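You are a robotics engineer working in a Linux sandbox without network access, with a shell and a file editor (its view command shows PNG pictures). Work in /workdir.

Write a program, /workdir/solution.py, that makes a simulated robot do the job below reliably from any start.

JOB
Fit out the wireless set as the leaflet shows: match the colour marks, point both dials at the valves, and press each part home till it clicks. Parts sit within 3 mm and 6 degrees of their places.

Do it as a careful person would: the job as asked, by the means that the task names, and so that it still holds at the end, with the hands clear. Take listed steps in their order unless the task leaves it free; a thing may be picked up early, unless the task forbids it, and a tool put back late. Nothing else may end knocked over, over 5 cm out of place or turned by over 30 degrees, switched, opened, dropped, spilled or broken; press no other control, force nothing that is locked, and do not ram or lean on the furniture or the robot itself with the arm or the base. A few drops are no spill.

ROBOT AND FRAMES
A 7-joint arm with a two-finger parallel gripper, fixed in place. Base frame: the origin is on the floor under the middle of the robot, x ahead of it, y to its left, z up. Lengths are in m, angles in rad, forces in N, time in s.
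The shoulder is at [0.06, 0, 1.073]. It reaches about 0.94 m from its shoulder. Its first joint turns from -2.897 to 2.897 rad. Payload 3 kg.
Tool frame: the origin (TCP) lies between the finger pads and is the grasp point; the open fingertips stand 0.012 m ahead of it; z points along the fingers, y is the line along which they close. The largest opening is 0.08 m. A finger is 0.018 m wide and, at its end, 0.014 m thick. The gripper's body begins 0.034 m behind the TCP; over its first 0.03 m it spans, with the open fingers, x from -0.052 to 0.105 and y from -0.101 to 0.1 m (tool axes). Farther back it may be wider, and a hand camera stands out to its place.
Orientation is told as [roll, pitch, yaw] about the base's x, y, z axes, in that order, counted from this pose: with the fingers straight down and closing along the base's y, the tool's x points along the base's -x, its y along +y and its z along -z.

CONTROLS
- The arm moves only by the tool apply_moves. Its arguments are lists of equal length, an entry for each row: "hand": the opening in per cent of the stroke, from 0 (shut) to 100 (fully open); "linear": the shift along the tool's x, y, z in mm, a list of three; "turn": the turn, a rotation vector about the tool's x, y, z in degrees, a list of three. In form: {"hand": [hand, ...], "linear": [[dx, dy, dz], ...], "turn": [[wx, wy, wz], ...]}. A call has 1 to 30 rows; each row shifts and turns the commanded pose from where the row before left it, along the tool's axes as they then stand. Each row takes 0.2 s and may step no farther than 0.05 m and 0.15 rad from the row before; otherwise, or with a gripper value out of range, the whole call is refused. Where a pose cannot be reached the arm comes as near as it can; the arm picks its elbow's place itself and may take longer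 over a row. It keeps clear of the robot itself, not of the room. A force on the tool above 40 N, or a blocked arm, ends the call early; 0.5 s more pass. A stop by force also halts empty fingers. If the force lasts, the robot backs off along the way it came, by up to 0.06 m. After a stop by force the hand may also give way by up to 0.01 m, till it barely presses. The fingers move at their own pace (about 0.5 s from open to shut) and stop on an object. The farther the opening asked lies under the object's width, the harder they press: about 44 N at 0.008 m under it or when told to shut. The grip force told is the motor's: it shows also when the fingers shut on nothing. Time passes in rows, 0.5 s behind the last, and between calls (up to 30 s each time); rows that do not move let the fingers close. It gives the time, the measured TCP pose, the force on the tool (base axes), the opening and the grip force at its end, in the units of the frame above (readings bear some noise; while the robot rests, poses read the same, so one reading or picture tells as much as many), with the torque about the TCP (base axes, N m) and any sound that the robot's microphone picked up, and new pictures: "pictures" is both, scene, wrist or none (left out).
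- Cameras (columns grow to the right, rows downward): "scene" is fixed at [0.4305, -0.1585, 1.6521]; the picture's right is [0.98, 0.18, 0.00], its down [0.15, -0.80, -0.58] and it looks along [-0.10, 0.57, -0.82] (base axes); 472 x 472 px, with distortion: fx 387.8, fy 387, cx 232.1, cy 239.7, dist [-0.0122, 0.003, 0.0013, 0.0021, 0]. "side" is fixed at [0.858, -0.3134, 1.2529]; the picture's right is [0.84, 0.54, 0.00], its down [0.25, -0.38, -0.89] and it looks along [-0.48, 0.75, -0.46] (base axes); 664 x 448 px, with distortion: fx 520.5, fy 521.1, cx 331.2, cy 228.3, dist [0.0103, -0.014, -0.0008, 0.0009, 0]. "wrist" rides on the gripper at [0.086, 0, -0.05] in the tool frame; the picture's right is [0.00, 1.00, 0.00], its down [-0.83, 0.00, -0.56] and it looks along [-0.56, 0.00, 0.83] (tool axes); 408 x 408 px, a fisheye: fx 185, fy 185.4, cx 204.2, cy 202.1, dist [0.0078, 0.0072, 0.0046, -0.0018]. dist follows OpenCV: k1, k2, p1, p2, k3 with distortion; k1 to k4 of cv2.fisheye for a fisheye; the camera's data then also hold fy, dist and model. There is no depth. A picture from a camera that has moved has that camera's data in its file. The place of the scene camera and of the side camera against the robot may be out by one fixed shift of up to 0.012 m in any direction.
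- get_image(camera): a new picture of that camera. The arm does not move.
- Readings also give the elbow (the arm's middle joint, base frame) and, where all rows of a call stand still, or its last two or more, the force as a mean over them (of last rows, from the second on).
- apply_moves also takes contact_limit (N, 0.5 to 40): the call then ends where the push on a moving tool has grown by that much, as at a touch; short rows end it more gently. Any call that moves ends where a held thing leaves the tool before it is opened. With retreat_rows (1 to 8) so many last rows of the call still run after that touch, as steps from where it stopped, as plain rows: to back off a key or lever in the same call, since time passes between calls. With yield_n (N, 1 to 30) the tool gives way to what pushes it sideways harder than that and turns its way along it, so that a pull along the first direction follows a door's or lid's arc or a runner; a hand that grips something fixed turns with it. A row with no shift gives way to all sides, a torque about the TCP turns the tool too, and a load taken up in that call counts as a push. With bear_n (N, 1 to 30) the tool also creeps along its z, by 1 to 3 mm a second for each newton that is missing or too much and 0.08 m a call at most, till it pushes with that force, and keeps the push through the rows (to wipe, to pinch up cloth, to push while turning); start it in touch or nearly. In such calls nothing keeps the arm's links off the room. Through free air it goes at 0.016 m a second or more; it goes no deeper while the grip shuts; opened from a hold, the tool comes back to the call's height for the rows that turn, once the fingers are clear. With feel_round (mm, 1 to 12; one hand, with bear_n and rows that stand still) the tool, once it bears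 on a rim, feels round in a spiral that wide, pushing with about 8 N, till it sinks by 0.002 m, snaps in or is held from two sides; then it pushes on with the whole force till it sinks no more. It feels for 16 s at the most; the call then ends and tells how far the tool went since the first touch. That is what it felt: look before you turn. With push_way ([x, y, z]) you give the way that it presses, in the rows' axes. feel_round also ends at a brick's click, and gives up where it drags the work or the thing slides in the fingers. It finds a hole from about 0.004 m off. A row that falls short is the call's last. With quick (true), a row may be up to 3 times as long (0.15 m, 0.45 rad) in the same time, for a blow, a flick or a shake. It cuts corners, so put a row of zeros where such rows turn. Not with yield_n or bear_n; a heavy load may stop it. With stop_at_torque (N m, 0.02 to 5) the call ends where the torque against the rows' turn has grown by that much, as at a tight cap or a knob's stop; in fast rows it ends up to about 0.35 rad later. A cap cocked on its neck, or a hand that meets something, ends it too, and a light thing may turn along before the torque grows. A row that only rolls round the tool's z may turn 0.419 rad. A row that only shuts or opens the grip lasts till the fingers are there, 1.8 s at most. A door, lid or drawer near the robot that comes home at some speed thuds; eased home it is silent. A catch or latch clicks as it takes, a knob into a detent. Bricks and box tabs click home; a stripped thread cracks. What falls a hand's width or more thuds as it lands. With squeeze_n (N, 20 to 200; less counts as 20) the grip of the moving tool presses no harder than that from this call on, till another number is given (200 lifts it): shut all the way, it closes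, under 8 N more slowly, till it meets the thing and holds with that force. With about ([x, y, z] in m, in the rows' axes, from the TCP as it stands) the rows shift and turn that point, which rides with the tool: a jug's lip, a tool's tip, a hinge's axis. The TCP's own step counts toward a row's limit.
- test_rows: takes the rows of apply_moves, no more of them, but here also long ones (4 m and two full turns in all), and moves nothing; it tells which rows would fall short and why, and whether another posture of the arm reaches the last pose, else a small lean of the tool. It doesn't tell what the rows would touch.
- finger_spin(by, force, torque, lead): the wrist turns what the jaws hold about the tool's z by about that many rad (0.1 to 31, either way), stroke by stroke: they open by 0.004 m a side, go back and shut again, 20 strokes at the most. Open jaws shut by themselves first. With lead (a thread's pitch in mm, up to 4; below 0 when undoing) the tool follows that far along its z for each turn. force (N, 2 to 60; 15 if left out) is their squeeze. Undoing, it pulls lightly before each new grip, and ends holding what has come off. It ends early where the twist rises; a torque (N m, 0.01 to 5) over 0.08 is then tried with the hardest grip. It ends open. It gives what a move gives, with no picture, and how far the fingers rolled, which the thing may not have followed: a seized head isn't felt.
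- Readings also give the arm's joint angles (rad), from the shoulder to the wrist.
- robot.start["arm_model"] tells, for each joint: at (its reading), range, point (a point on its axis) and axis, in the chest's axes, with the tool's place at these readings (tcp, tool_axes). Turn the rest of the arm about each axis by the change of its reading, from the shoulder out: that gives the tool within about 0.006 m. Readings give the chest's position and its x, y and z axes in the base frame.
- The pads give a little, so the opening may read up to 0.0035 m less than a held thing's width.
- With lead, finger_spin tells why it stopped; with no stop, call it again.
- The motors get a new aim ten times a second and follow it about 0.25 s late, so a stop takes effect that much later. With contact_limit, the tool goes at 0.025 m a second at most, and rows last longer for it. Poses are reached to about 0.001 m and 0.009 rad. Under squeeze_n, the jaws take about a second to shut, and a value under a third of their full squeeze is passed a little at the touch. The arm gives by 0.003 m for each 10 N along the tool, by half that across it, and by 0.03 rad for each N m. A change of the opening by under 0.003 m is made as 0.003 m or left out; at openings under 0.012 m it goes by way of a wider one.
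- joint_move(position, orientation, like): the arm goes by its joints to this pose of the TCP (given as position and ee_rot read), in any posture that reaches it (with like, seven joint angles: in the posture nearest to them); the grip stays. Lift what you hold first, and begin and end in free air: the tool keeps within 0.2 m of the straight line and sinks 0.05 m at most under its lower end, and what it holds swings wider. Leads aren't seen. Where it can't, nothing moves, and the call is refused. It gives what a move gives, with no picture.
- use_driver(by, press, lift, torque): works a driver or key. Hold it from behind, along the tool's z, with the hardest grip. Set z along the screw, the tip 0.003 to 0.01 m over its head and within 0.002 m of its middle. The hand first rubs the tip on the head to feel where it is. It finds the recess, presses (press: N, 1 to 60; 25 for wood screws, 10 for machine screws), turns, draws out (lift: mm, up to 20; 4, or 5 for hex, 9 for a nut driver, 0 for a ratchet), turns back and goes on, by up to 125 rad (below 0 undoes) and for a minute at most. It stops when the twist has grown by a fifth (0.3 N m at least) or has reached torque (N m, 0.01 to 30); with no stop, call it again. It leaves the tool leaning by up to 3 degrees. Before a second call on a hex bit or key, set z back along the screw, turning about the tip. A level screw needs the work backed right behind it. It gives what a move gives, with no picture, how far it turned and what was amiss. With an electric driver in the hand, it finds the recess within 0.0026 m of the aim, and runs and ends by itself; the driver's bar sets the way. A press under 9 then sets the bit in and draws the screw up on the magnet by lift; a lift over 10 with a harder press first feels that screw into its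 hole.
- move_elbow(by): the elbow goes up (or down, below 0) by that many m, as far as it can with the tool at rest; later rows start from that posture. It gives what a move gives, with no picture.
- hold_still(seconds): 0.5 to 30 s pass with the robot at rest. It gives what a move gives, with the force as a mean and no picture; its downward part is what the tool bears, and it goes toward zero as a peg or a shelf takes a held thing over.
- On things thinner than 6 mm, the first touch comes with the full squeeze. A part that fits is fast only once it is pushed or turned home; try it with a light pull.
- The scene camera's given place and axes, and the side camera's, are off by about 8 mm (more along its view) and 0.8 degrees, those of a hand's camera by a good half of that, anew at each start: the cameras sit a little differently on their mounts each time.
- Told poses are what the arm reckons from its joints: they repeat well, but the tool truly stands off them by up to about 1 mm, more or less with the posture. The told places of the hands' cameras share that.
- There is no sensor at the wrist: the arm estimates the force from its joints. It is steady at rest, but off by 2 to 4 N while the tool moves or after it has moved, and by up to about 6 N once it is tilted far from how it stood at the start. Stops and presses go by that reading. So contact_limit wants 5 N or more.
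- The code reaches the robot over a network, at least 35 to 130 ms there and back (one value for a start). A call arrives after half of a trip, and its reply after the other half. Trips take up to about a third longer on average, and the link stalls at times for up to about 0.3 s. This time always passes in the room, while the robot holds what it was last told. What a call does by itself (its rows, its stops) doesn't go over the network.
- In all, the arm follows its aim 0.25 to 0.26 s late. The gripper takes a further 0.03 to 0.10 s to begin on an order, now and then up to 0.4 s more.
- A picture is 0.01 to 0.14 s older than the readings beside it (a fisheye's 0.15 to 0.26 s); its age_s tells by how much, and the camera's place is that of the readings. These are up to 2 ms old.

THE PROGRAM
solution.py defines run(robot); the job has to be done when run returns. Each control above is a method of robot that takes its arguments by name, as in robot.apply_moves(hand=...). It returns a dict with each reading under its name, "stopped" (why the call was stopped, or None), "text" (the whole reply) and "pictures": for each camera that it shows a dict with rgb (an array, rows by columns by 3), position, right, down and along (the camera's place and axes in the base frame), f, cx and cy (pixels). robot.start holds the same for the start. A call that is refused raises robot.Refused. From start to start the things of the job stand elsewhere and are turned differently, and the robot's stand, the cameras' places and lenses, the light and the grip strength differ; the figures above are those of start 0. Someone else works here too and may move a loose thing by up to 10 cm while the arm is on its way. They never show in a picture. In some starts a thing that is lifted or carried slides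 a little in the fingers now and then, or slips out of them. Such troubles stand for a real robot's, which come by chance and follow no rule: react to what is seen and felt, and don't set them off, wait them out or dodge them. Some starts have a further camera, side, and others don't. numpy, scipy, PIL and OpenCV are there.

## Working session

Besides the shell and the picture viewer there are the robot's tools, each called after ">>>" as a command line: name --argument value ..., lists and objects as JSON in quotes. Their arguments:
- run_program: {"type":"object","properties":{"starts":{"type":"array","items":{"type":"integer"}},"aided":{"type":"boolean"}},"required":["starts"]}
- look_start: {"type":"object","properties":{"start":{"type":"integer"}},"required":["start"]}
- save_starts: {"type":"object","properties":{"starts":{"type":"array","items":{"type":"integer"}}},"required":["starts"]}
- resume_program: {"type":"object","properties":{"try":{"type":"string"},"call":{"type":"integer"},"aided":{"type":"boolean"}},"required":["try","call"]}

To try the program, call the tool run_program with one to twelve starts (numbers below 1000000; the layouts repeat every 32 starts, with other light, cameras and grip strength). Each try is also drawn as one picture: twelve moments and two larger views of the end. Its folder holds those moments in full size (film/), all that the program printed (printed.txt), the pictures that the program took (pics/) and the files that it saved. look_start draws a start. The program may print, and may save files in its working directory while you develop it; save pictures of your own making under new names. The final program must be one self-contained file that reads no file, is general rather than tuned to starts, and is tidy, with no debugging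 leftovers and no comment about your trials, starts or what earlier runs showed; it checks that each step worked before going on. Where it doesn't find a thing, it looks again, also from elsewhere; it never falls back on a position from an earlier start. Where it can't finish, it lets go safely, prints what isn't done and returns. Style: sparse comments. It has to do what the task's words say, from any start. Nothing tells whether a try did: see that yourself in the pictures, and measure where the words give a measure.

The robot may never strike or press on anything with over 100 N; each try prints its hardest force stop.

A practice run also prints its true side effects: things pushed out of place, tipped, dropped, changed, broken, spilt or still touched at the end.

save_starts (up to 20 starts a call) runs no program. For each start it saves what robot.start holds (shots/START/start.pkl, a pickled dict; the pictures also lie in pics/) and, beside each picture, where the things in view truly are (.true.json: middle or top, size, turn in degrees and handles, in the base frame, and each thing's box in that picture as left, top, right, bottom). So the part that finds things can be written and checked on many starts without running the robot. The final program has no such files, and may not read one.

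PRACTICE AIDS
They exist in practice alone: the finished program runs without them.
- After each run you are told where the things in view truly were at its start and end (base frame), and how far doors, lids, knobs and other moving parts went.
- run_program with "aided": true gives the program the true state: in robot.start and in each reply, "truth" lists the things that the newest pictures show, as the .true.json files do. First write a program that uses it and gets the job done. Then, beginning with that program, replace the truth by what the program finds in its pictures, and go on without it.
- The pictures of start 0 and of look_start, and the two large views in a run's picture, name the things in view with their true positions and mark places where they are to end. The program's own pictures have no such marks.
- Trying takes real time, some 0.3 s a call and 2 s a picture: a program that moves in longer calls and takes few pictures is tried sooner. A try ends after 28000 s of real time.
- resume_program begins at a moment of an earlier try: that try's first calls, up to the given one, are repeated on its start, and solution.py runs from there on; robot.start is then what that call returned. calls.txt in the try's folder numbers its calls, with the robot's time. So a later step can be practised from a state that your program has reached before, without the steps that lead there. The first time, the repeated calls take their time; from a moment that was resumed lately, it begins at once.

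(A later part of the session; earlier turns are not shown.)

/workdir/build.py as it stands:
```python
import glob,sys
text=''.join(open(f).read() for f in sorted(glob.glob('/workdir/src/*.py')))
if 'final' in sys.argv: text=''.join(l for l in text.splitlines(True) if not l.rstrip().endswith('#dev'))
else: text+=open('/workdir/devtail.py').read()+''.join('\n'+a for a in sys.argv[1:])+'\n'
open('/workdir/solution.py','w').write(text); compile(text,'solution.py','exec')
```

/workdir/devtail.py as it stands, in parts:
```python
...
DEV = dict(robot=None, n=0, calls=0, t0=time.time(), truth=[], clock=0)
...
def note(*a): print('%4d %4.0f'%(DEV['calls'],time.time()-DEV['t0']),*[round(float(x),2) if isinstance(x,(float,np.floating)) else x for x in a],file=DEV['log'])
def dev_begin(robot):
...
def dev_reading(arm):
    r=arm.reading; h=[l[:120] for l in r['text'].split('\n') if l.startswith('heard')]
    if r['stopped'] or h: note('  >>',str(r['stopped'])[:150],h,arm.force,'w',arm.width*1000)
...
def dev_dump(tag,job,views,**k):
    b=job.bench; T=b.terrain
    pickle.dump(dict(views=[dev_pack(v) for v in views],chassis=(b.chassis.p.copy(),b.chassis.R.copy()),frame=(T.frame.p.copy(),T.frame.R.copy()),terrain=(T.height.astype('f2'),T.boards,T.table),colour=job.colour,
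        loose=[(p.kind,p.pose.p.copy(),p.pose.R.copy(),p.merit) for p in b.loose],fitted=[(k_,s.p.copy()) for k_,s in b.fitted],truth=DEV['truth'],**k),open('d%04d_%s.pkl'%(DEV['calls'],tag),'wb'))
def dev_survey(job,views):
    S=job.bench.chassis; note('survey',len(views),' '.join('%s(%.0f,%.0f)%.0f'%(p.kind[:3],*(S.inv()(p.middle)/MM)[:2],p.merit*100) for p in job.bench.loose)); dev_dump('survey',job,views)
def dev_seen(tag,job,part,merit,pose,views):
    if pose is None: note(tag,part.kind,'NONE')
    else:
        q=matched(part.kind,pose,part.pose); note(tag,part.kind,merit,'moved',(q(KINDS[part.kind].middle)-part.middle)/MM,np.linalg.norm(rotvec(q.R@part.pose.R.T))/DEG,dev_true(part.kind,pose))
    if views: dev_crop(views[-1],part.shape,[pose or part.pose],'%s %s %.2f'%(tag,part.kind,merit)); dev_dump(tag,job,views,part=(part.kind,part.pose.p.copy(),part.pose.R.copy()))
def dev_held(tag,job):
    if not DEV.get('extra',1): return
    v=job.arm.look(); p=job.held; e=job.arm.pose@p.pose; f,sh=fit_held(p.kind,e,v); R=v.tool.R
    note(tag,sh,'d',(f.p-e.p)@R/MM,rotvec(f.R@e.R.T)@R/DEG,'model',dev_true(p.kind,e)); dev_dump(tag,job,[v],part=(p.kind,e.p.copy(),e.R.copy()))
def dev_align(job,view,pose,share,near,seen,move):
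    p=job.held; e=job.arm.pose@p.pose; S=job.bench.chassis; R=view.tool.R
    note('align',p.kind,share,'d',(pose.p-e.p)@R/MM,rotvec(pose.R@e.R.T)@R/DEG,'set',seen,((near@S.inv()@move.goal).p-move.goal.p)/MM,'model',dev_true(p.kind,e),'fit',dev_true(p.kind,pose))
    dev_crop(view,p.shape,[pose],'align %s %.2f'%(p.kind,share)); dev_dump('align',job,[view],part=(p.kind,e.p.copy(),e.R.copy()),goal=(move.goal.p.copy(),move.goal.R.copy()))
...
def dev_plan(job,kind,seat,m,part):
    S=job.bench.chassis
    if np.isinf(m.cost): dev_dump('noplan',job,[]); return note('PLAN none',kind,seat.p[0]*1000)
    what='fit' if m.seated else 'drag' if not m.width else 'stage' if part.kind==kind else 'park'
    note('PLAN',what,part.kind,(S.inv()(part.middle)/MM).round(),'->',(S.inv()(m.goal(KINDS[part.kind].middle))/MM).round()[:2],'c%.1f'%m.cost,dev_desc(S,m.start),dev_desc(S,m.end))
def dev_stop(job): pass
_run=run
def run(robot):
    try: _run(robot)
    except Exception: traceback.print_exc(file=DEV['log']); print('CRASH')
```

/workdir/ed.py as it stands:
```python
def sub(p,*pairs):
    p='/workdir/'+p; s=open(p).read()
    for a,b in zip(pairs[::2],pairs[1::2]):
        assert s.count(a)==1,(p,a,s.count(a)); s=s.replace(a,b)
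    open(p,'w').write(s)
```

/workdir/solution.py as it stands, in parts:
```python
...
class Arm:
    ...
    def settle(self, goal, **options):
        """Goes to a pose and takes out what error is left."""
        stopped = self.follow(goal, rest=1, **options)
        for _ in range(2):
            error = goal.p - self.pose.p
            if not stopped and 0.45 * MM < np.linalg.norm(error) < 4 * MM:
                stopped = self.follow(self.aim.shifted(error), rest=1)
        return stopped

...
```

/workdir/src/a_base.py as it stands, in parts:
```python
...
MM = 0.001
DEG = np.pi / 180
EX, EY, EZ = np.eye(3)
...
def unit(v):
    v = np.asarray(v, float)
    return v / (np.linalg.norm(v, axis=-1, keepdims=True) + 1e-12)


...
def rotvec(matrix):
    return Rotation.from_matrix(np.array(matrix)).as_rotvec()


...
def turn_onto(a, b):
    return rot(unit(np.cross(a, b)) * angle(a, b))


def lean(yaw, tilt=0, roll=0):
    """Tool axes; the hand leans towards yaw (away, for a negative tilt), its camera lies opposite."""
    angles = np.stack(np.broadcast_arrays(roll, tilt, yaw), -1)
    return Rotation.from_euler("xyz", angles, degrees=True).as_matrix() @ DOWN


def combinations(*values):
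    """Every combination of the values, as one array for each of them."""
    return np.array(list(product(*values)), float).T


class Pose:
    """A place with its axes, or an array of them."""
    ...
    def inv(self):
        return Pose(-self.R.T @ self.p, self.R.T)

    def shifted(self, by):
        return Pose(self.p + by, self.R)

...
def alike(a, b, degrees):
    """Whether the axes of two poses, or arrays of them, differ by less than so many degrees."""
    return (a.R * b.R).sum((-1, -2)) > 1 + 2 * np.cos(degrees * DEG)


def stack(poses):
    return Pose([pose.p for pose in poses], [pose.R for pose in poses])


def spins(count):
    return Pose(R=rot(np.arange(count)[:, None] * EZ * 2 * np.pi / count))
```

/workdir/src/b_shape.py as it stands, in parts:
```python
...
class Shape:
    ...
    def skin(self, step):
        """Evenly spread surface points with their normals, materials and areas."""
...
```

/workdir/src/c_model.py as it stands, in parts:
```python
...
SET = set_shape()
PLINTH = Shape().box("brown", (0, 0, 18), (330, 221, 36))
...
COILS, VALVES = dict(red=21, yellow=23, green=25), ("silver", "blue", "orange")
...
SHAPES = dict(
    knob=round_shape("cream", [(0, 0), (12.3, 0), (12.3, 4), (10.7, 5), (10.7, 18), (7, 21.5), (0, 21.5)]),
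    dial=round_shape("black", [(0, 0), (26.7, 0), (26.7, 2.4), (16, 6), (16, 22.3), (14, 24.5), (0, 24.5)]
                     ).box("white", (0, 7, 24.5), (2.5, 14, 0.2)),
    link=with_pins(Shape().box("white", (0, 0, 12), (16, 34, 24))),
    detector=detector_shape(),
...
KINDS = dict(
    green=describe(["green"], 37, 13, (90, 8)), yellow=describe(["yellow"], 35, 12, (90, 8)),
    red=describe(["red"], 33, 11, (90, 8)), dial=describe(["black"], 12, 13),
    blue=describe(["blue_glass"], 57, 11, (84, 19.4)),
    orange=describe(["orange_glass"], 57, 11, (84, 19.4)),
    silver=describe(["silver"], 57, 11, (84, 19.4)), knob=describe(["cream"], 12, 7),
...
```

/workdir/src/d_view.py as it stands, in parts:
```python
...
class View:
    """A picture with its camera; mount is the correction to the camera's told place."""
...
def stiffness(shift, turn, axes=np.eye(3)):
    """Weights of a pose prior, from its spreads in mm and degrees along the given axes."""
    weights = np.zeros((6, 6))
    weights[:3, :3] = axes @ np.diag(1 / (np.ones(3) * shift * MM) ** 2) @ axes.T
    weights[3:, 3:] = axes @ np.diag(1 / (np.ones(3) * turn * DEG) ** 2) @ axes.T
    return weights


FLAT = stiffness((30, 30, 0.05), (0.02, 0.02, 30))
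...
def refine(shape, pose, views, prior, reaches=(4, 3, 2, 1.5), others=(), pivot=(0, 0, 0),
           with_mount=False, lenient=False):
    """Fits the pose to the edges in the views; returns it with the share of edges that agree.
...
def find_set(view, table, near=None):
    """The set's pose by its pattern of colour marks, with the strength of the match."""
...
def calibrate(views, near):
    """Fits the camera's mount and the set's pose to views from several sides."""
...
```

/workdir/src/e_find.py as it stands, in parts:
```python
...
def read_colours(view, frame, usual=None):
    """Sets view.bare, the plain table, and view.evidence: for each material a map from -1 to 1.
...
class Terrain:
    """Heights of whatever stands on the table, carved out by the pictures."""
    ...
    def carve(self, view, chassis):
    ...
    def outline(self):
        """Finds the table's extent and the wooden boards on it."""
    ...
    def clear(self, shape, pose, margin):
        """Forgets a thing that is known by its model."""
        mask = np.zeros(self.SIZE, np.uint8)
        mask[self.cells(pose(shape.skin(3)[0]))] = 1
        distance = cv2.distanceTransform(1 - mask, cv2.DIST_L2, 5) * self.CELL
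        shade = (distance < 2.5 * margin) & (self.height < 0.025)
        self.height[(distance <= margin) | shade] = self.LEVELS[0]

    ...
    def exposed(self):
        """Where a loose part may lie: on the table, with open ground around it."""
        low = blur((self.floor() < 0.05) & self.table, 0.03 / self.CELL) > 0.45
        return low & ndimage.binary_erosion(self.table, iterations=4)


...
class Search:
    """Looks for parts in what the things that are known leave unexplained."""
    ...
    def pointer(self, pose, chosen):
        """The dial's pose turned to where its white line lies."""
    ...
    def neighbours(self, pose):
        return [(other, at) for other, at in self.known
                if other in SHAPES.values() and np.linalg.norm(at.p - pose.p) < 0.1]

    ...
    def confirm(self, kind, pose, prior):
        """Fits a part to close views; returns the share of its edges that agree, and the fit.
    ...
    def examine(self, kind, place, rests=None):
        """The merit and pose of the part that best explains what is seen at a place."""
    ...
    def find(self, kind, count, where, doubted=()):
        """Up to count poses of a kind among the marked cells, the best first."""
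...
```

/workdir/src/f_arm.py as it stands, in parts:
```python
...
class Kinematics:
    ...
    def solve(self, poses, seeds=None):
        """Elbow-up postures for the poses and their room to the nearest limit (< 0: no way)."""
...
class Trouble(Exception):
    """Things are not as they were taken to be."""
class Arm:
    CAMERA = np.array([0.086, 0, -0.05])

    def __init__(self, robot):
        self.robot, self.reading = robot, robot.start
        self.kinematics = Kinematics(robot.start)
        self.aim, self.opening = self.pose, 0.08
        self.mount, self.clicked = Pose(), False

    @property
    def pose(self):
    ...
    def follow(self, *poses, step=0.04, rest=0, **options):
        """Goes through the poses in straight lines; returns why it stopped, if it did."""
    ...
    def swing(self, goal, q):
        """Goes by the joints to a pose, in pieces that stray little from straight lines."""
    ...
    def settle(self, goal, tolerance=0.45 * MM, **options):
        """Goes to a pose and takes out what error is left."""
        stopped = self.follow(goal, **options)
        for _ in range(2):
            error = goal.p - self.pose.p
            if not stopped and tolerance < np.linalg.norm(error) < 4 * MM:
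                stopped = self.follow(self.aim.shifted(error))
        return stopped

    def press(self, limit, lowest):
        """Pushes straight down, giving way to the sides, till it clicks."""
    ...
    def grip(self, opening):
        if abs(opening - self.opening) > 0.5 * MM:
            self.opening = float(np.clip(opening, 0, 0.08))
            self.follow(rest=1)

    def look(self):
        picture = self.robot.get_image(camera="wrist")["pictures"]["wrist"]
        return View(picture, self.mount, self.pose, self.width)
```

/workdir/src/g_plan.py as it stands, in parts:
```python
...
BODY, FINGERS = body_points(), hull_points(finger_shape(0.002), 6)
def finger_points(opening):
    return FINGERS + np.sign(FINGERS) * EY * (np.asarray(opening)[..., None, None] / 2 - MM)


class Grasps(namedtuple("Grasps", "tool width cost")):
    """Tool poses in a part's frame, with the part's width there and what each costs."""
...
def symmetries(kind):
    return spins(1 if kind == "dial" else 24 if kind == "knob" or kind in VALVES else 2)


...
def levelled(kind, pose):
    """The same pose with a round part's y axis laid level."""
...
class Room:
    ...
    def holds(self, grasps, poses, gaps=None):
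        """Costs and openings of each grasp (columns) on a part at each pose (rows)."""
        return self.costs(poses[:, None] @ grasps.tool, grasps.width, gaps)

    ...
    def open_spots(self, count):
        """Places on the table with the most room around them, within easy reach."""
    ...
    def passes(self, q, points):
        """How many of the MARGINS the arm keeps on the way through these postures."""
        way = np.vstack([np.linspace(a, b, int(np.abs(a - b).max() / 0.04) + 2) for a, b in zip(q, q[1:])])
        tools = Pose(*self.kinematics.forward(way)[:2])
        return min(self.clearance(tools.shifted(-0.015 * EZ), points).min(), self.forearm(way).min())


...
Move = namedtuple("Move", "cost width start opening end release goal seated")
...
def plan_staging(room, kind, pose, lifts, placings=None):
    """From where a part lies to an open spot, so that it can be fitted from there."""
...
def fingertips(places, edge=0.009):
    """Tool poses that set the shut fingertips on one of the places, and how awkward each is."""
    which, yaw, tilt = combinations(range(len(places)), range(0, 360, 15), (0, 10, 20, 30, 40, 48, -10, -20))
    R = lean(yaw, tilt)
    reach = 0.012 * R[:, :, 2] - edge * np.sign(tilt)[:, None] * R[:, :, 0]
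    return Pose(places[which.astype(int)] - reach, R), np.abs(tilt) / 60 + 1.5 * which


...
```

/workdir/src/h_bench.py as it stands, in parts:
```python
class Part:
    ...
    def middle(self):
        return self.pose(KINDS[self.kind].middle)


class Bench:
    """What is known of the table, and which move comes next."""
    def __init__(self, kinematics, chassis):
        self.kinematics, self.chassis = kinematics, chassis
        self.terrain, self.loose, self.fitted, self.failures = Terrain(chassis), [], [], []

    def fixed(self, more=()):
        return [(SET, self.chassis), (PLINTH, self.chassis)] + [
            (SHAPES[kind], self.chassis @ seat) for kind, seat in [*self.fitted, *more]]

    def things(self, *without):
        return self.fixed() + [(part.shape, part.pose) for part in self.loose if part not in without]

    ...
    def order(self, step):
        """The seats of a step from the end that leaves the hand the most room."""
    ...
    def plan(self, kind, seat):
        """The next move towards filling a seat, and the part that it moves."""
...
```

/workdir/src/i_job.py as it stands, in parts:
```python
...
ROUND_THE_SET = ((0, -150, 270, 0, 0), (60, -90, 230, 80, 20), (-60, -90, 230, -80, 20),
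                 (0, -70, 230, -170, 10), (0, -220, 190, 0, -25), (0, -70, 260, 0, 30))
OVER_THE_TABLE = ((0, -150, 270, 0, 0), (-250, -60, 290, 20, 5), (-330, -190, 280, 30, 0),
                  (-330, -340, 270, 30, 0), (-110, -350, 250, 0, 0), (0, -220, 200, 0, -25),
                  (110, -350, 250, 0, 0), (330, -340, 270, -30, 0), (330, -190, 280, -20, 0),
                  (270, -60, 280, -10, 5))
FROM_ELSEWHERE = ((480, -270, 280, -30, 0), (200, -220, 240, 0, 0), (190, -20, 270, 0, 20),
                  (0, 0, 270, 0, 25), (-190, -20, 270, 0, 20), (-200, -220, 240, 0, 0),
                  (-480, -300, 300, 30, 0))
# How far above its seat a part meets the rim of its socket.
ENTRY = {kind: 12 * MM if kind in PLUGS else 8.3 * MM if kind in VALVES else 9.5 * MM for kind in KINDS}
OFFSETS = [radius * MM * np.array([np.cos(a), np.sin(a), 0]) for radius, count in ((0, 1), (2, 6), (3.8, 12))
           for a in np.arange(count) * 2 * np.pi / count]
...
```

```bash
cd /workdir; python3 - <<'EOF'
from ed import sub
sub('src/f_arm.py','''        stopped = self.follow(goal, **options)
        for _ in range(2):''','''        stopped = self.follow(goal, rest=1, **options)
        for _ in range(2):''')
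s=open('src/i_job.py').read()
head=s[:s.index('# How far above its seat')]
open('src/i_job.py','w').write(head+'''OFFSETS = [np.zeros(3), *spins(6)(3 * MM * EY[None])[[0, 3, 1, 4, 2, 5], 0]]


def lifted(tool, by):
    """The tool drawn back upwards, square to the line along which its fingers close."""
    return tool.shifted(by * unit(EZ - tool.R[:, 1] * tool.R[2, 1]))


def matched(kind, pose, like):
    """Of the poses that look the same, the one nearest to another."""
    if kind == "knob" or kind in VALVES:
        return Pose(pose.p, turn_onto(like.R[:, 2], pose.R[:, 2]) @ like.R)
    return max(pose @ symmetries(kind), key=lambda twin: (twin.R * like.R).sum())


def fit_held(kind, pose, view):
    """The pose of the part in the fingers, with the share of its edges that agree."""
    sight, closing = unit(pose(KINDS[kind].middle) - view.pose.p), view.tool.R[:, 1]
    across = unit(np.cross(closing, sight))
    prior = stiffness((1, 0.2, 0.2), (0.7, 1, 0.7), np.c_[across, closing, np.cross(across, closing)])
    return refine(SHAPES[kind], pose, [view], prior, (6, 4, 3, 2), pivot=pose.inv()(view.tool.p),
                  lenient=True)


class Job:
    def __init__(self, robot):
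        self.robot, self.arm = robot, Arm(robot)
        self.kinematics = self.arm.kinematics
        self.bench = self.colour = self.held = None
        self.phantoms, self.troubles = [], 0

    # ------------------------------------------------------------ getting about

    def check(self, stopped):
        if self.held and self.arm.width < 8 * MM:
            raise Trouble(f"the {self.held.kind} slipped out of the hand")
        if stopped:
            raise Trouble(stopped)

    def tour(self, frame, stops):
        """Pictures from high above the table."""
        views = []
        for *place, yaw, tilt in stops:
            R = frame.R @ lean(90 + yaw, tilt)
            tool = Pose(frame(np.array(place) * MM) - R @ Arm.CAMERA, R)
            inwards = unit((self.kinematics.shoulder - tool.p) * [1, 1, 0])
            tools = tool.shifted(np.arange(0, 0.3, 0.02)[:, None] * inwards)
            q, room = self.kinematics.solve(tools)
            for i in np.flatnonzero(room > 0.1)[:1]:
                self.arm.swing(tools[i], q[i])
                self.arm.follow(rest=1)
                views.append(self.arm.look())
        return views

    def travel(self, goal):
        """Up, across and down to a pose, clear of all that is known."""
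        arm, room = self.arm, self.bench.room()
        points = np.vstack([BODY[::3], finger_points(arm.width)[::2]])
        if self.held:
            points = np.vstack([points, self.held.pose(self.held.shape.skin(7)[0])])
        ends, routes = stack([arm.aim, goal]), []
        low = ends(points)[..., 2].min(1) - self.bench.chassis.p[2]
        outwards = (ends.p - self.kinematics.shoulder) * [1, 1, 0]
        seeds = [arm.joints] * 2 + [self.kinematics.solve(goal[None])[0][0]] * 2
        for radius, height in product((1, 0.62, 0.5), (0.06, 0.11, 0.16, 0.21)):
            high = ends.shifted(np.maximum(height - low, 0)[:, None] * EZ)
            shrink = np.minimum(radius / np.linalg.norm(outwards, axis=1, keepdims=True) - 1, 0)
            inner = high.shifted(shrink * outwards)
            way = stack([high[0], inner[0], inner[1], high[1]])
            q, slack = self.kinematics.solve(way, seeds)
            if slack[1:].min() > 0.01:
                routes.append((room.passes(q, points), way, q))
                if routes[-1][0] == len(room.MARGINS):
                    break
        kept, way, q = max(routes, key=lambda route: route[0], default=(0, None, None))
        if kept < len(room.MARGINS): note("travel", kept, len(routes)) #dev
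        if kept < 2:
            self.bench.failures.append(goal)
            raise Trouble("no clear way")
        if way.p[0, 2] > arm.aim.p[2] + MM:
            self.check(arm.follow(way[0]))
        for i in (1, 2, 3):
            if i == 2 or np.linalg.norm(way.p[i] - way.p[i - 1]) > MM:
                arm.swing(way[i], q[i])
        self.check(arm.follow(goal, step=0.02, rest=1))

    def rise(self):
        """Straight up till the hand is above everything on the table."""
        tool = self.arm.aim
        low = tool(np.vstack([BODY, FINGERS]))[:, 2].min() - self.bench.chassis.p[2]
        if low < 0.16:
            self.arm.follow(lifted(tool, 0.02), lifted(tool, 0.02).shifted(max(0.14 - low, 0) * EZ))

    def withdraw(self):
        """Takes the open hand high over the front of the table."""
        self.rise()
        self.arm.grip(0.08)
        self.travel(self.bench.chassis @ Pose((0, -0.24, 0.28), lean(90)))

    # ------------------------------------------------------------ looking

    def locate(self):
        """Finds the set, and with it how the hand's camera sits."""
        pictures = self.robot.start["pictures"]
        for attempt, table in enumerate((0.74, 0.74, 0.71, 0.77)):
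            if attempt:
                pictures = {name: self.robot.get_image(camera=name)["pictures"][name] for name in pictures}
            views = [View(picture) for name, picture in pictures.items() if name == "scene" or attempt]
            near, _ = max((find_set(view, table, find_set(view, table)[0]) for view in views),
                          key=lambda found: found[1])
            chassis = calibrate(self.tour(near, ROUND_THE_SET), near)
            if chassis:
                self.bench = Bench(self.kinematics, chassis)
                return
        raise Trouble("the set was not found")

    def relocate(self, view):
        """Takes the set's pose anew from a picture of it from above."""
        chassis, others = self.bench.chassis, self.bench.fixed()[2:]
        pose, share = refine(SET, chassis, [view], FLAT, others=others)
        if share < 0.45:
            pose, _ = find_set(view, chassis.p[2])
            pose, share = refine(SET, pose, [view], FLAT, (12, 8, 5, 3, 2, 1.5))
        note("relocate", share, (pose.p - chassis.p) / MM, rotvec(pose.R @ chassis.R.T) / DEG) #dev
        if share > 0.45 and np.abs(pose(0.1 * np.eye(3)) - chassis(0.1 * np.eye(3))).max() > 1.2 * MM:
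            self.bench.chassis = pose

    def read(self, view, carve=False):
        terrain = self.bench.terrain
        colour = read_colours(view, terrain.frame, self.colour)
        self.colour = colour if self.colour is None else self.colour
        if carve:
            terrain.carve(view, self.bench.chassis)
        return view

    def survey(self):
        """Maps the table afresh and finds all parts that are not fitted yet."""
        bench, views, terrain = self.bench, [], Terrain(self.bench.terrain.frame)
        wanted = Counter(kind for kind, _ in bench.missing())
        for stops in OVER_THE_TABLE, FROM_ELSEWHERE:
            new = self.tour(terrain.frame, stops)
            if not views:
                self.relocate(new[0])
            bench.terrain, bench.loose = terrain, []
            views += [self.read(view, carve=True) for view in new]
            terrain.outline()
            terrain.clear(PLINTH, bench.chassis, 6 * MM)
            search, where = Search(views, terrain, bench.fixed()), terrain.exposed()
            for kind in filter(wanted.get, KINDS):
                doubted = [place for other, place in self.phantoms if other == kind]
                bench.loose += [Part(kind, pose, merit)
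                                for merit, pose in search.find(kind, wanted[kind], where, doubted)]
            if sum(part.merit > 0.45 for part in bench.loose) == sum(wanted.values()):
                break
        for part in bench.loose:
            terrain.clear(part.shape, part.pose, 0.012)
        dev_survey(self, views) #dev

    def search(self, views, part):
        near = [(shape, pose) for shape, pose in self.bench.things(part)
                if np.linalg.norm(pose(shape.skin(12)[0]) - part.middle, axis=1).min() < 0.2]
        return Search(views, self.bench.terrain, near)

    def close_views(self, place):
        """Pictures of a place from above, from two sides."""
        side, yaw, tilt = combinations(range(7), range(0, 360, 30), (-20, 0, 20, 35))
        R, at, views = lean(yaw, tilt), side * np.pi / 3, []
        sights = unit(np.c_[np.cos(at), np.sin(at), 0 * at] * 0.6 * (side[:, None] > 0) + EZ)
        tools = Pose(place + 0.175 * sights - R @ Arm.CAMERA, R)
        seen = -np.einsum("ni,nij->nj", sights, R)
        costs = self.bench.room().costs(tools.shifted(-0.015 * EZ), 0.08, {0: 0})[0] + 0.7 * (side > 0)
        costs[(seen @ Arm.SIGHT < 0.78) | (seen[:, 0] < -0.6)] = np.inf
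        for _ in range(2):
            i = (costs - (R * self.arm.aim.R).sum((1, 2)) / 4).argmin()
            if np.isfinite(costs[i]):
                self.travel(tools[i])
                self.arm.grip(0.08)
                views.append(self.read(self.arm.look(), carve=True))
                costs += 10 * np.maximum(sights @ sights[i] - 0.8, 0) ** 0.5
        return views

    def inspect(self, part):
        """Looks closely at a part, and around it if it is not there."""
        terrain, kind = self.bench.terrain, part.kind
        views = self.close_views(part.middle)
        if not views:
            part.inspected = True
            return
        search = self.search(views, part)
        merit, pose = search.examine(kind, part.middle)
        if merit < 0.55:
            gap = np.linalg.norm(terrain.places - terrain.frame.inv()(part.middle)[:2], axis=2)
            found = self.search(views, part).find(kind, 1, (gap < 0.13) & terrain.table)
            merit, pose = max([(merit, pose), *found], key=lambda find: find[0])
        guesses = [pose] * bool(merit > 0.45) + [part.pose] * bool(merit < 0.55 < part.merit)
        share, pose = max((search.confirm(kind, guess, stiffness((2, 2, 0.15), (0.3, 0.3, 3)))
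                           for guess in guesses), key=lambda fit: fit[0], default=(0, None))
        dev_seen("inspect", self, part, (merit, share), pose, views) #dev
        if share < 0.5:
            self.phantoms += [(kind, part.middle)] * bool(part.merit < 0.55)
            self.bench.loose.remove(part)
            raise Trouble(f"lost sight of a {kind}")
        moved = np.linalg.norm(pose(KINDS[kind].middle) - part.middle)
        part.pose, part.merit, part.inspected = levelled(kind, pose), max(merit, 0.6), moved < 0.04
        terrain.clear(part.shape, part.pose, 0.008)

    def recheck(self, part):
        """The part's pose as seen from just above it, if it still lies about where it did."""
        view = self.read(self.arm.look())
        search = self.search([view], part)
        share, pose = search.confirm(part.kind, part.pose, stiffness((0.5, 0.5, 0.15), (0.3, 0.3, 1)))
        dev_seen("recheck", self, part, (share, share), pose, [view]) #dev
        if not part.inspected and part.kind == "dial" and not alike(search.pointer(pose, [0]), pose, 5):
            return None
        if share < (0.45 if part.inspected else 0.65):
            return None
        return matched(part.kind, pose, part.pose)

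    # ------------------------------------------------------------ handling

    def approach(self, part, move):
        """Hovers over a part; returns the move as corrected by a last look, if it still holds."""
        self.arm.grip(move.opening)
        self.travel(lifted(move.start, 0.02).shifted(0.02 * EZ))
        pose = self.recheck(part)
        if pose is None:
            self.bench.failures += [move.start] * part.inspected
            self.inspect(part)
            return None
        start, part.pose = pose @ part.pose.inv() @ move.start, pose
        before, now = self.bench.room(part).costs(stack([move.start, start]), move.opening, {0: 0})[0]
        if not alike(start, move.start, 8) or now > before + 3:
            part.pose = levelled(part.kind, pose)
            return None
        if not move.width:
            move = move._replace(end=start.shifted(move.end.p - move.start.p))
        self.check(self.arm.follow(lifted(start, 0.022)))
        return move._replace(start=start)

    def drag(self, part, move):
        arm = self.arm
        arm.follow(move.start.shifted(-0.006 * EZ), contact_limit=6)
        sunk = np.clip(arm.pose.p[2] - move.start.p[2], -4 * MM, 4 * MM) - 3 * MM
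        arm.follow(move.start.shifted(sunk * EZ), step=0.002)
        note("drag", sunk / MM, arm.force) #dev
        arm.follow(move.end.shifted(sunk * EZ), step=0.005, rest=1, contact_limit=16)
        note("dragged", (arm.pose.p - move.end.p) / MM, arm.force) #dev
        part.pose = part.pose.shifted((arm.pose.p - move.start.p) * [1, 1, 0])
        arm.follow(arm.aim.shifted(0.03 * EZ))

    def pick(self, part, move):
        """Takes a part and lifts it; returns whether it is in the hand."""
        arm = self.arm
        arm.settle(move.start, contact_limit=8)
        error = move.start.inv()(arm.pose.p)
        if np.linalg.norm(error) < 2.5 * MM:
            arm.grip(0)
            note("gripped", arm.width / MM, move.width / MM, error / MM, arm.force) #dev
        if arm.opening or not -6 * MM < arm.width - move.width < 2.5 * MM:
            note("missed", error / MM, arm.force) #dev
            self.bench.failures.append(move.start)
            arm.grip(move.opening)
            arm.follow(lifted(move.start, 0.025))
            return False
        self.bench.loose.remove(part)
        self.held, part.pose = part, (move.start.inv() @ part.pose).shifted(-error * [1, 0, 1])
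        dev_held("closed", self) #dev
        self.check(arm.follow(lifted(arm.aim, 0.03), step=0.015))
        return True

    def let_go(self, opening, pose):
        """Opens the hand and lifts it off the part, which is left at a pose."""
        part, self.held = self.held, None
        part.pose = pose
        self.bench.loose.append(part)
        self.arm.grip(opening)
        self.arm.follow(lifted(self.arm.aim, 0.025), step=0.01)

    def put_down(self, move):
        self.travel(move.end.shifted(0.02 * EZ))
        self.arm.follow(move.end, contact_limit=6, rest=1)
        note("put", (self.arm.pose.p - move.end.p) / MM, self.arm.force) #dev
        self.let_go(move.release, move.goal)

    def put_aside(self):
        """Lays what the hand holds on an open spot."""
        part, room = self.held, self.bench.room()
        grasp = Grasps(part.pose.inv()[None], np.array([self.arm.width + 2 * MM]), np.zeros(1))
        move = plan_staging(room, part.kind, self.arm.pose @ part.pose, grasp)
        if np.isinf(move.cost):
            R = self.bench.chassis.R @ lean(90)
            points = np.vstack([FINGERS, part.pose(part.shape.skin(3)[0])])
            end = Pose(next(room.open_spots(1)) - (points @ R[2]).min() * EZ, R)
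            move = Move(0, 0, None, 0, end, 0.08, end @ part.pose, False)
        self.put_down(move)

    def align(self, move):
        """From a picture over the seat: the tool's pose with the held part home."""
        arm, part, bench = self.arm, self.held, self.bench
        view = arm.look()
        pose, share = fit_held(part.kind, arm.pose @ part.pose, view)
        others = bench.fixed()[2:] + [(part.shape, pose)]
        near, seen = refine(SET, bench.chassis, [view], stiffness((0.4, 0.4, 0.2), (0.02, 0.02, 0.2)),
                            others=others, pivot=bench.chassis.inv()(move.goal.p))
        dev_align(self, view, pose, share, near, seen, move) #dev
        if share > 0.4:
            part.pose = arm.pose.inv() @ pose
        seat = near @ bench.chassis.inv() @ move.goal if seen > 0.3 else move.goal
        seat = matched(part.kind, seat, pose)
        goal = seat @ part.pose.inv()
        if np.isinf(bench.room().costs(goal[None], move.release, {0: 0})[0][0]):
            goal = Pose(seat.p - move.end.R @ part.pose.p, move.end.R)
        return goal, seat

    def insert(self, move):
        """Feels the held part into its socket, presses it and lets go; returns whether it went in."""
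        arm = self.arm
        rim = 9.5 * MM if self.held.kind in ("knob", "dial") else 12.5 * MM
        self.travel(move.end.shifted((rim + 0.012) * EZ))
        goal, seat = self.align(move)
        arm.clicked = False
        for offset in OFFSETS:
            over = goal.shifted(self.bench.chassis.R @ offset + (rim + 3.5 * MM) * EZ)
            self.check(arm.settle(over, 0.8 * MM, step=0.005))
            arm.follow(arm.aim.shifted(-0.01 * EZ), step=0.0025)
            note("try", offset / MM, (arm.pose.p[2] - goal.p[2]) / MM, arm.force) #dev
            if arm.clicked or arm.pose.p[2] - goal.p[2] < rim - 3 * MM:
                arm.press(27, goal.p[2] - 2.5 * MM)
                if arm.clicked or arm.pose.p[2] - goal.p[2] < 5.5 * MM:
                    self.let_go(move.release, seat)
                    return True
            self.check(arm.follow(arm.aim.shifted((over.p[2] - arm.aim.p[2]) * EZ), step=0.005))
        return False

    def press_home(self, part):
        """Presses on top of a part with shut fingertips, till it clicks."""
        arm = self.arm
        top = part.pose.p + EZ * part.shape.skin(1.5)[0][:, 2].max()
        hands, awkward = fingertips(top[None], 0 if part.kind in VALVES else 0.009)
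        costs = self.bench.room().costs(hands.shifted(5 * MM * EZ), 0, {0: 0})[0] + 6 * awkward
        if np.isinf(costs.min()):
            return
        hand = hands[costs.argmin()]
        arm.follow(arm.aim.shifted(0.03 * EZ))
        arm.grip(0)
        self.travel(hand.shifted(0.025 * EZ))
        arm.settle(hand.shifted(0.014 * EZ))
        arm.follow(arm.aim.shifted(-0.017 * EZ), contact_limit=7)
        arm.press(37, hand.p[2] - 3 * MM)
        note("pressed", arm.clicked, (arm.pose.p - hand.p) / MM) #dev
        arm.follow(arm.aim.shifted(0.03 * EZ))

    # ------------------------------------------------------------ the steps

    def fit(self, part, move):
        """Takes the held part to its seat; returns whether it clicked home there."""
        if not self.insert(move):
            note("NOSOCKET") #dev
            self.bench.failures.append(move.end)
            self.rise()
            self.put_aside()
            return False
        if not self.arm.clicked:
            self.press_home(part)
        return self.arm.clicked

    def advance(self, kind, seat):
        """Takes one step towards filling a seat: a look, a drag, a move or the fitting itself."""
        bench = self.bench
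        move, part = bench.plan(kind, seat)
        dev_plan(self, kind, seat, move, part) #dev
        if np.isinf(move.cost):
            unsure = [other for other in bench.loose if other.kind == kind and not other.inspected]
            if not unsure:
                raise Trouble(f"no way to get at a {kind}")
            return self.inspect(unsure[0])
        if not part.inspected and (part.merit < 0.6 or move.cost > 7 or move.seated and kind in COILS):
            return self.inspect(part)
        move = self.approach(part, move)
        if not move:
            return None
        part.moves, part.inspected = part.moves + 1, False
        if not move.width:
            self.drag(part, move)
        elif self.pick(part, move):
            if not move.seated:
                return self.put_down(move)
            if self.fit(part, move):
                bench.loose.remove(part)
                return bench.fitted.append((kind, seat))
        return self.inspect(part)

    def free_hand(self):
        self.rise()
        if self.held and self.arm.width > 8 * MM:
            self.put_aside()
        self.held = None
        self.withdraw()

    def fill(self, kind, seat):
        """Works on one seat till it is filled, or till too much has gone wrong."""
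        enough = self.troubles + 4
        for _ in range(25):
            if (kind, seat) in self.bench.fitted or self.troubles >= enough:
                return
            try:
                if self.bench.stale:
                    self.free_hand()
                    self.survey()
                    self.bench.stale = False
                self.advance(kind, seat)
            except (Trouble, self.robot.Refused) as trouble:
                print(f"{kind}: {trouble}")
                dev_trouble(self, trouble) #dev
                self.troubles, self.bench.stale = self.troubles + 1, True

    def work(self):
        self.locate()
        self.survey()
        dev_stop(self) #dev
        for step in STEPS:
            for kind, seat in self.bench.order(step):
                self.fill(kind, seat)
        for kind, seat in self.bench.missing():
            self.fill(kind, seat)

    def finish(self):
        """Leaves the hand empty and clear, and tells what is not done."""
        for _ in range(3 if self.bench else 0):
            try:
                self.free_hand()
                break
            except (Trouble, self.robot.Refused) as trouble:
                print(f"While clearing the hand: {trouble}")
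        dev_review(self) #dev
        missing = self.bench.missing() if self.bench else sum(STEPS, [])
        for kind, seat in missing:
            print(f"Not done: the {kind} at {seat.p[0] / MM:+.0f} mm from the set's middle.")
        if not missing:
            print("All parts clicked home.")


def run(robot):
    dev_begin(robot) #dev
    job = Job(robot)
    try:
        job.work()
    except (Trouble, robot.Refused) as trouble:
        print(f"Stopped: {trouble}")
    finally:
        job.finish()
''')
sub('src/f_arm.py','''    CAMERA = np.array([0.086, 0, -0.05])
''','''    CAMERA, SIGHT = np.array([0.086, 0, -0.05]), np.array([-0.56, 0, 0.83])
''')
sub('src/h_bench.py','''        self.terrain, self.loose, self.fitted, self.failures = Terrain(chassis), [], [], []
''','''        self.terrain, self.stale = Terrain(chassis), False
        self.loose, self.fitted, self.failures = [], [], []

    def missing(self):
        return [place for step in STEPS for place in step if place not in self.fitted]
''')
sub('devtail.py','''def dev_seen(tag,job,part,merit,pose,views):
''','''def dev_seen(tag,job,part,merits,pose,views):
    merit=merits[1]
''','''note(tag,part.kind,merit,'moved',''','''note(tag,part.kind,*merits,'moved',''',
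'''if not DEV.get('extra',1): return''','''if not DEV.get('extra',0): return''',
'''def dev_stop(job): pass
''','''class Abort(BaseException): pass
def dev_trouble(job,t):
    note('TROUBLE',t)
    if job.troubles>=DEV.get('troubles',3): raise Abort()
def dev_stop(job):
    if 'steps' in DEV:
        global STEPS
        STEPS=tuple(STEPS[i] for i in DEV['steps'])
def dev_review(job):
    if not job.bench or job.held: return
    b=job.bench; V=[job.read(v) for v in job.tour(b.chassis,((0,-120,250,0,0),(0,-220,190,0,-25)))]; dev_dump('review',job,V); out=[]
    for k,s in b.fitted:
        S=Search(V,b.terrain,[t for t in b.fixed() if np.linalg.norm(t[1].p-(b.chassis@s).p)>1e-3]); P=b.chassis@s
        p,sh=refine(SHAPES[k],P,V,stiffness(1,1),(4,3,2),S.neighbours(P),KINDS[k].middle,lenient=True); out.append('%s %.2f %s'%(k[:3],sh,(p.p-P.p)/MM)+(' ptr %.0f'%(rotvec(S.pointer(P,[0,1]).R@P.R.T)[2]/DEG) if k=='dial' else ''))
    note('review',*out); note('DONE',len(b.fitted),'troubles',job.troubles)
''','''    try: _run(robot)
''','''    try: _run(robot)
    except Abort: note('ABORT'); print('ABORT')
''',
'''    r=arm.reading; h=''','''    if time.time()-DEV['t0']>DEV.get('limit',3300) and not DEV.get('over'): DEV['over']=1; raise Abort()
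    r=arm.reading; h=''')
EOF
python3 build.py; python3 t22.py 2>&1 | cut -c1-170
```

```text
start 2 shoulder [ -18. -749.]
   drag red [ 138. -144.]->[  96. -187.] c8.3 pick 0.7(az  60 ln 10 cam+10) place 0.0(az  60 ln 10 cam+10)
   drag yellow [198.  21.]->[210.  23.] c9.3 pick 0.3(az-135 ln 20 cam+20) place 0.2(az-135 ln 20 cam+20) 
   moves 26 t 53
start 3 shoulder [  81. -648.]
   drag detector [394. -60.]->[390. -36.] c7.5 pick 0.1(az 160 ln  0 cam +0) place 0.1(az 160 ln  0 cam +0)
   drag orange [-408. -116.]->[-416. -176.] c9.7 pick 1.7(az 160 ln  0 cam +0) place 1.7(az 160 ln  0 cam +0) 
   moves 23 t 33
start 4 shoulder [ 181. -698.] 
   moves 18 t 20
start 10 shoulder [ -28. -717.]
   drag detector [320.  45.]->[316.  33.] c7.7 pick 0.7(az-120 ln 20 cam+20) place 0.3(az-120 ln 20 cam+20)
   drag link [ 168. -160.]->[ 163. -200.] c6.4 pick 0.3(az  60 ln 10 cam-10) place 0.0(az  60 ln 10 cam-10)
   FAIL red -0.122 [array([300.,  83.,  20.])] place 0.0 
   moves 23 t 45
start 11 shoulder [ -12. -666.] 
   moves 21 t 26
start 19 shoulder [ -26. -716.]
   drag detector [ 390. -163.]->[ 375. -221.] c6.3 pick 0.1(az  45 ln  0 cam -0) place 0.5(az  45 ln  0 cam -0)
   park silver [-225. -137.]->[ 105. -207.] c14.7 pick 0.5(az  45 ln  0 cam +0) place 0.0(az  45 ln 19 cam+19) 
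   moves 23 t 33
start 22 shoulder [  73. -766.]
   drag link [288. -27.]->[300.  11.] c9.2 pick 1.7(az-120 ln 10 cam+10) place 0.3(az-120 ln 10 cam+10)
   drag red [370.  46.]->[311.  37.] c8.4 pick 0.7(az-135 ln 48 cam+48) place 1.5(az-135 ln 48 cam+48)
   drag yellow [222. -13.]->[256.   8.] c9.5 pick 0.7(az-150 ln 10 cam+10) place 1.0(az-150 ln 10 cam+10) 
   moves 25 t 48
start 24 shoulder [ -28. -716.]
   FAIL link 0.128 [array([ 180., -107.,   16.])] place 0.2
   drag yellow [401. -85.]->[ 410. -214.] c8.8 pick 0.1(az-179 ln  0 cam -0) place 0.0(az-179 ln  0 cam -0) 
   moves 23 t 56
start 25 shoulder [-125. -718.]
   stage link [211.  86.]->[ 269. -347.] c19.5 pick 9.9(az -91 ln 31 cam-30) place 0.4(az -59 ln 31 cam-30)
   drag green [374.   9.]->[284.   9.] c11.7 pick 0.7(az-120 ln 30 cam+30) place 0.8(az-120 ln 30 cam+30)
   drag silver [-258.  -35.]->[-344.   -8.] c7.5 pick 0.1(az 111 ln  0 cam +0) place 0.1(az 111 ln  0 cam +0) 
   moves 23 t 45
start 26 shoulder [  74. -766.]
   drag red [262.  91.]->[247.  33.] c8.8 pick 1.3(az-105 ln 30 cam+30) place 1.0(az-105 ln 30 cam+30) 
   moves 19 t 32
start 28 shoulder [ 123. -767.]
   drag red [213. 106.]->[272.  38.] c11.2 pick 2.5(az -45 ln 48 cam+48) place 0.5(az -45 ln 48 cam+48)
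   park silver [-287.  -80.]->[   4. -240.] c19.7 pick 0.5(az -19 ln 40 cam+40) place 0.0(az 135 ln 40 cam+40)
   stage blue [-276.    6.]->[ 379. -280.] c13.9 pick 4.1(az -51 ln 25 cam-20) place 0.9(az -55 ln 25 cam-20) 
   moves 24 t 56
start 31 shoulder [ 178. -649.] 
   moves 21 t 29
```

>>> run_program --starts '[11,19,3]' --aided true

```text
start 11: the program ran to its end; ended at 1240 s after 859 calls; force stops 0; side effects: none; picture: runs/018_start11/film.png
truly, at the start (base frame, m): silver valve middle [0.42, -0.131, 0.758], turned -165.0 degrees; blue valve middle [0.726, -0.304, 0.763], turned -69.0 degrees; silver valve middle [0.71, -0.224, 0.791], turned -126.0 degrees; orange valve middle [0.749, -0.171, 0.791], turned -126.0 degrees; silver valve middle [0.633, -0.209, 0.791], turned -126.0 degrees; red coil middle [0.066, -0.549, 0.748], turned 17.0 degrees; yellow coil middle [0.325, -0.686, 0.748], turned -85.0 degrees; green coil middle [0.158, -0.427, 0.748], turned -36.0 degrees; crystal detector middle [0.316, -0.802, 0.748], turned 91.0 degrees; white link plug middle [0.284, -0.747, 0.748], turned 119.0 degrees; white link plug middle [0.341, -0.381, 0.748], turned -146.0 degrees; tuning dial middle [0.491, -0.266, 0.752], turned -122.0 degrees; tuning dial middle [0.335, -0.266, 0.752], turned 18.0 degrees; small cream knob middle [0.288, -0.335, 0.75], turned -92.0 degrees; small cream knob middle [0.433, -0.212, 0.75], turned 54.0 degrees; small cream knob middle [0.27, -0.44, 0.75], turned 82.0 degrees
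truly, at the end (base frame, m): silver valve middle [0.485, -0.617, 0.824], turned -152.0 degrees; blue valve middle [0.617, -0.486, 0.824], turned -171.0 degrees; silver valve middle [0.573, -0.529, 0.824], turned 114.0 degrees; orange valve middle [0.529, -0.574, 0.824], turned -142.0 degrees; silver valve middle [0.661, -0.442, 0.824], turned -134.0 degrees; red coil middle [0.613, -0.397, 0.815], turned 44.0 degrees; yellow coil middle [0.574, -0.435, 0.817], turned 45.0 degrees; green coil middle [0.536, -0.473, 0.819], turned 45.0 degrees; crystal detector middle [0.499, -0.51, 0.803], turned 45.0 degrees; white link plug middle [0.436, -0.574, 0.8], turned -135.0 degrees; white link plug middle [0.467, -0.543, 0.8], turned -135.0 degrees; tuning dial middle [0.559, -0.349, 0.794], turned -136.0 degrees; tuning dial middle [0.392, -0.516, 0.794], turned -136.0 degrees; small cream knob middle [0.44, -0.468, 0.793], turned -28.0 degrees; small cream knob middle [0.475, -0.432, 0.793], turned 78.0 degrees; small cream knob middle [0.511, -0.397, 0.793], turned 125.0 degrees
knob: the knob slipped out of the hand
green: the held thing left the tool; the commanded pose is now the measured one
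All parts clicked home.

start 19: the program ran to its end; ended at 1083 s after 702 calls; force stops 0; side effects: none; picture: runs/018_start19/film.png
truly, at the start (base frame, m): silver valve middle [0.241, 0.519, 0.758], turned 113.0 degrees; blue valve middle [0.415, 0.604, 0.765], turned -53.0 degrees; silver valve middle [0.362, 0.708, 0.791], turned -40.0 degrees; orange valve middle [0.311, 0.751, 0.791], turned -40.0 degrees; silver valve middle [0.341, 0.56, 0.763], turned -131.0 degrees; red coil middle [0.683, 0.017, 0.748], turned -25.0 degrees; yellow coil middle [0.861, 0.32, 0.748], turned -46.0 degrees; green coil middle [0.483, 0.276, 0.748], turned -130.0 degrees; crystal detector middle [0.748, 0.102, 0.748], turned 74.0 degrees; white link plug middle [0.389, 0.197, 0.748], turned -1.0 degrees; white link plug middle [0.826, 0.247, 0.748], turned -119.0 degrees; tuning dial middle [0.349, 0.468, 0.752], turned -46.0 degrees; tuning dial middle [0.411, 0.344, 0.752], turned 133.0 degrees; small cream knob middle [0.421, 0.421, 0.75], turned -10.0 degrees; small cream knob middle [0.273, 0.39, 0.75], turned -62.0 degrees; small cream knob middle [0.535, 0.097, 0.75], turned 17.0 degrees
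truly, at the end (base frame, m): silver valve middle [0.227, 0.519, 0.758], turned 116.0 degrees; blue valve middle [0.415, 0.604, 0.765], turned -54.0 degrees; silver valve middle [0.724, 0.45, 0.824], turned 3.0 degrees; orange valve middle [0.682, 0.494, 0.824], turned -160.0 degrees; silver valve middle [0.342, 0.558, 0.763], turned -100.0 degrees; red coil middle [0.504, 0.577, 0.815], turned 135.0 degrees; yellow coil middle [0.542, 0.539, 0.817], turned -44.0 degrees; green coil middle [0.58, 0.501, 0.819], turned 135.0 degrees; crystal detector middle [0.617, 0.464, 0.803], turned -45.0 degrees; white link plug middle [0.649, 0.431, 0.8], turned -45.0 degrees; white link plug middle [0.68, 0.4, 0.8], turned -45.0 degrees; tuning dial middle [0.455, 0.523, 0.794], turned -46.0 degrees; tuning dial middle [0.622, 0.356, 0.794], turned -44.0 degrees; small cream knob middle [0.574, 0.405, 0.793], turned -76.0 degrees; small cream knob middle [0.539, 0.44, 0.793], turned -154.0 degrees; small cream knob middle [0.504, 0.475, 0.793], turned -46.0 degrees
green: the green slipped out of the hand
yellow: the held thing left the tool; the commanded pose is now the measured one
yellow: the yellow slipped out of the hand
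silver: the silver slipped out of the hand
Not done: the silver at -124 mm from the set's middle.
Not done: the blue at -62 mm from the set's middle.
Not done: the silver at +0 mm from the set's middle.
ABORT

start 3: the program ran to its end; ended at 1041 s after 734 calls; force stops 0; side effects: none; picture: runs/018_start3/film.png
truly, at the start (base frame, m): silver valve middle [0.552, 0.403, 0.791], turned -90.0 degrees; blue valve middle [0.624, 0.304, 0.791], turned -90.0 degrees; silver valve middle [0.785, 0.383, 0.758], turned 58.0 degrees; orange valve middle [0.58, 0.491, 0.758], turned 94.0 degrees; silver valve middle [0.552, 0.337, 0.791], turned -90.0 degrees; red coil middle [0.357, -0.169, 0.748], turned 67.0 degrees; yellow coil middle [0.753, -0.28, 0.748], turned 91.0 degrees; green coil middle [0.479, -0.131, 0.748], turned 1.0 degrees; crystal detector middle [0.645, -0.311, 0.748], turned 145.0 degrees; white link plug middle [0.552, -0.144, 0.765], turned -90.0 degrees; white link plug middle [0.72, -0.151, 0.748], turned 8.0 degrees; tuning dial middle [0.474, 0.264, 0.752], turned -10.0 degrees; tuning dial middle [0.438, 0.182, 0.752], turned 66.0 degrees; small cream knob middle [0.529, 0.023, 0.75], turned 148.0 degrees; small cream knob middle [0.525, -0.046, 0.75], turned -23.0 degrees; small cream knob middle [0.471, 0.076, 0.75], turned 38.0 degrees
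truly, at the end (base frame, m): silver valve middle [0.781, -0.044, 0.824], turned 154.0 degrees; blue valve middle [0.779, 0.142, 0.824], turned 121.0 degrees; silver valve middle [0.78, 0.204, 0.824], turned 128.0 degrees; orange valve middle [0.78, 0.018, 0.824], turned -162.0 degrees; silver valve middle [0.781, 0.08, 0.824], turned -97.0 degrees; red coil middle [0.714, 0.202, 0.815], turned 90.0 degrees; yellow coil middle [0.714, 0.148, 0.817], turned 90.0 degrees; green coil middle [0.714, 0.094, 0.819], turned 89.0 degrees; crystal detector middle [0.714, 0.042, 0.803], turned -91.0 degrees; white link plug middle [0.714, -0.004, 0.8], turned 90.0 degrees; white link plug middle [0.714, -0.048, 0.8], turned -90.0 degrees; tuning dial middle [0.642, -0.038, 0.794], turned -90.0 degrees; tuning dial middle [0.642, 0.198, 0.794], turned -89.0 degrees; small cream knob middle [0.642, 0.13, 0.793], turned 23.0 degrees; small cream knob middle [0.642, 0.08, 0.793], turned -84.0 degrees; small cream knob middle [0.642, 0.03, 0.793], turned -62.0 degrees
All parts clicked home.
```

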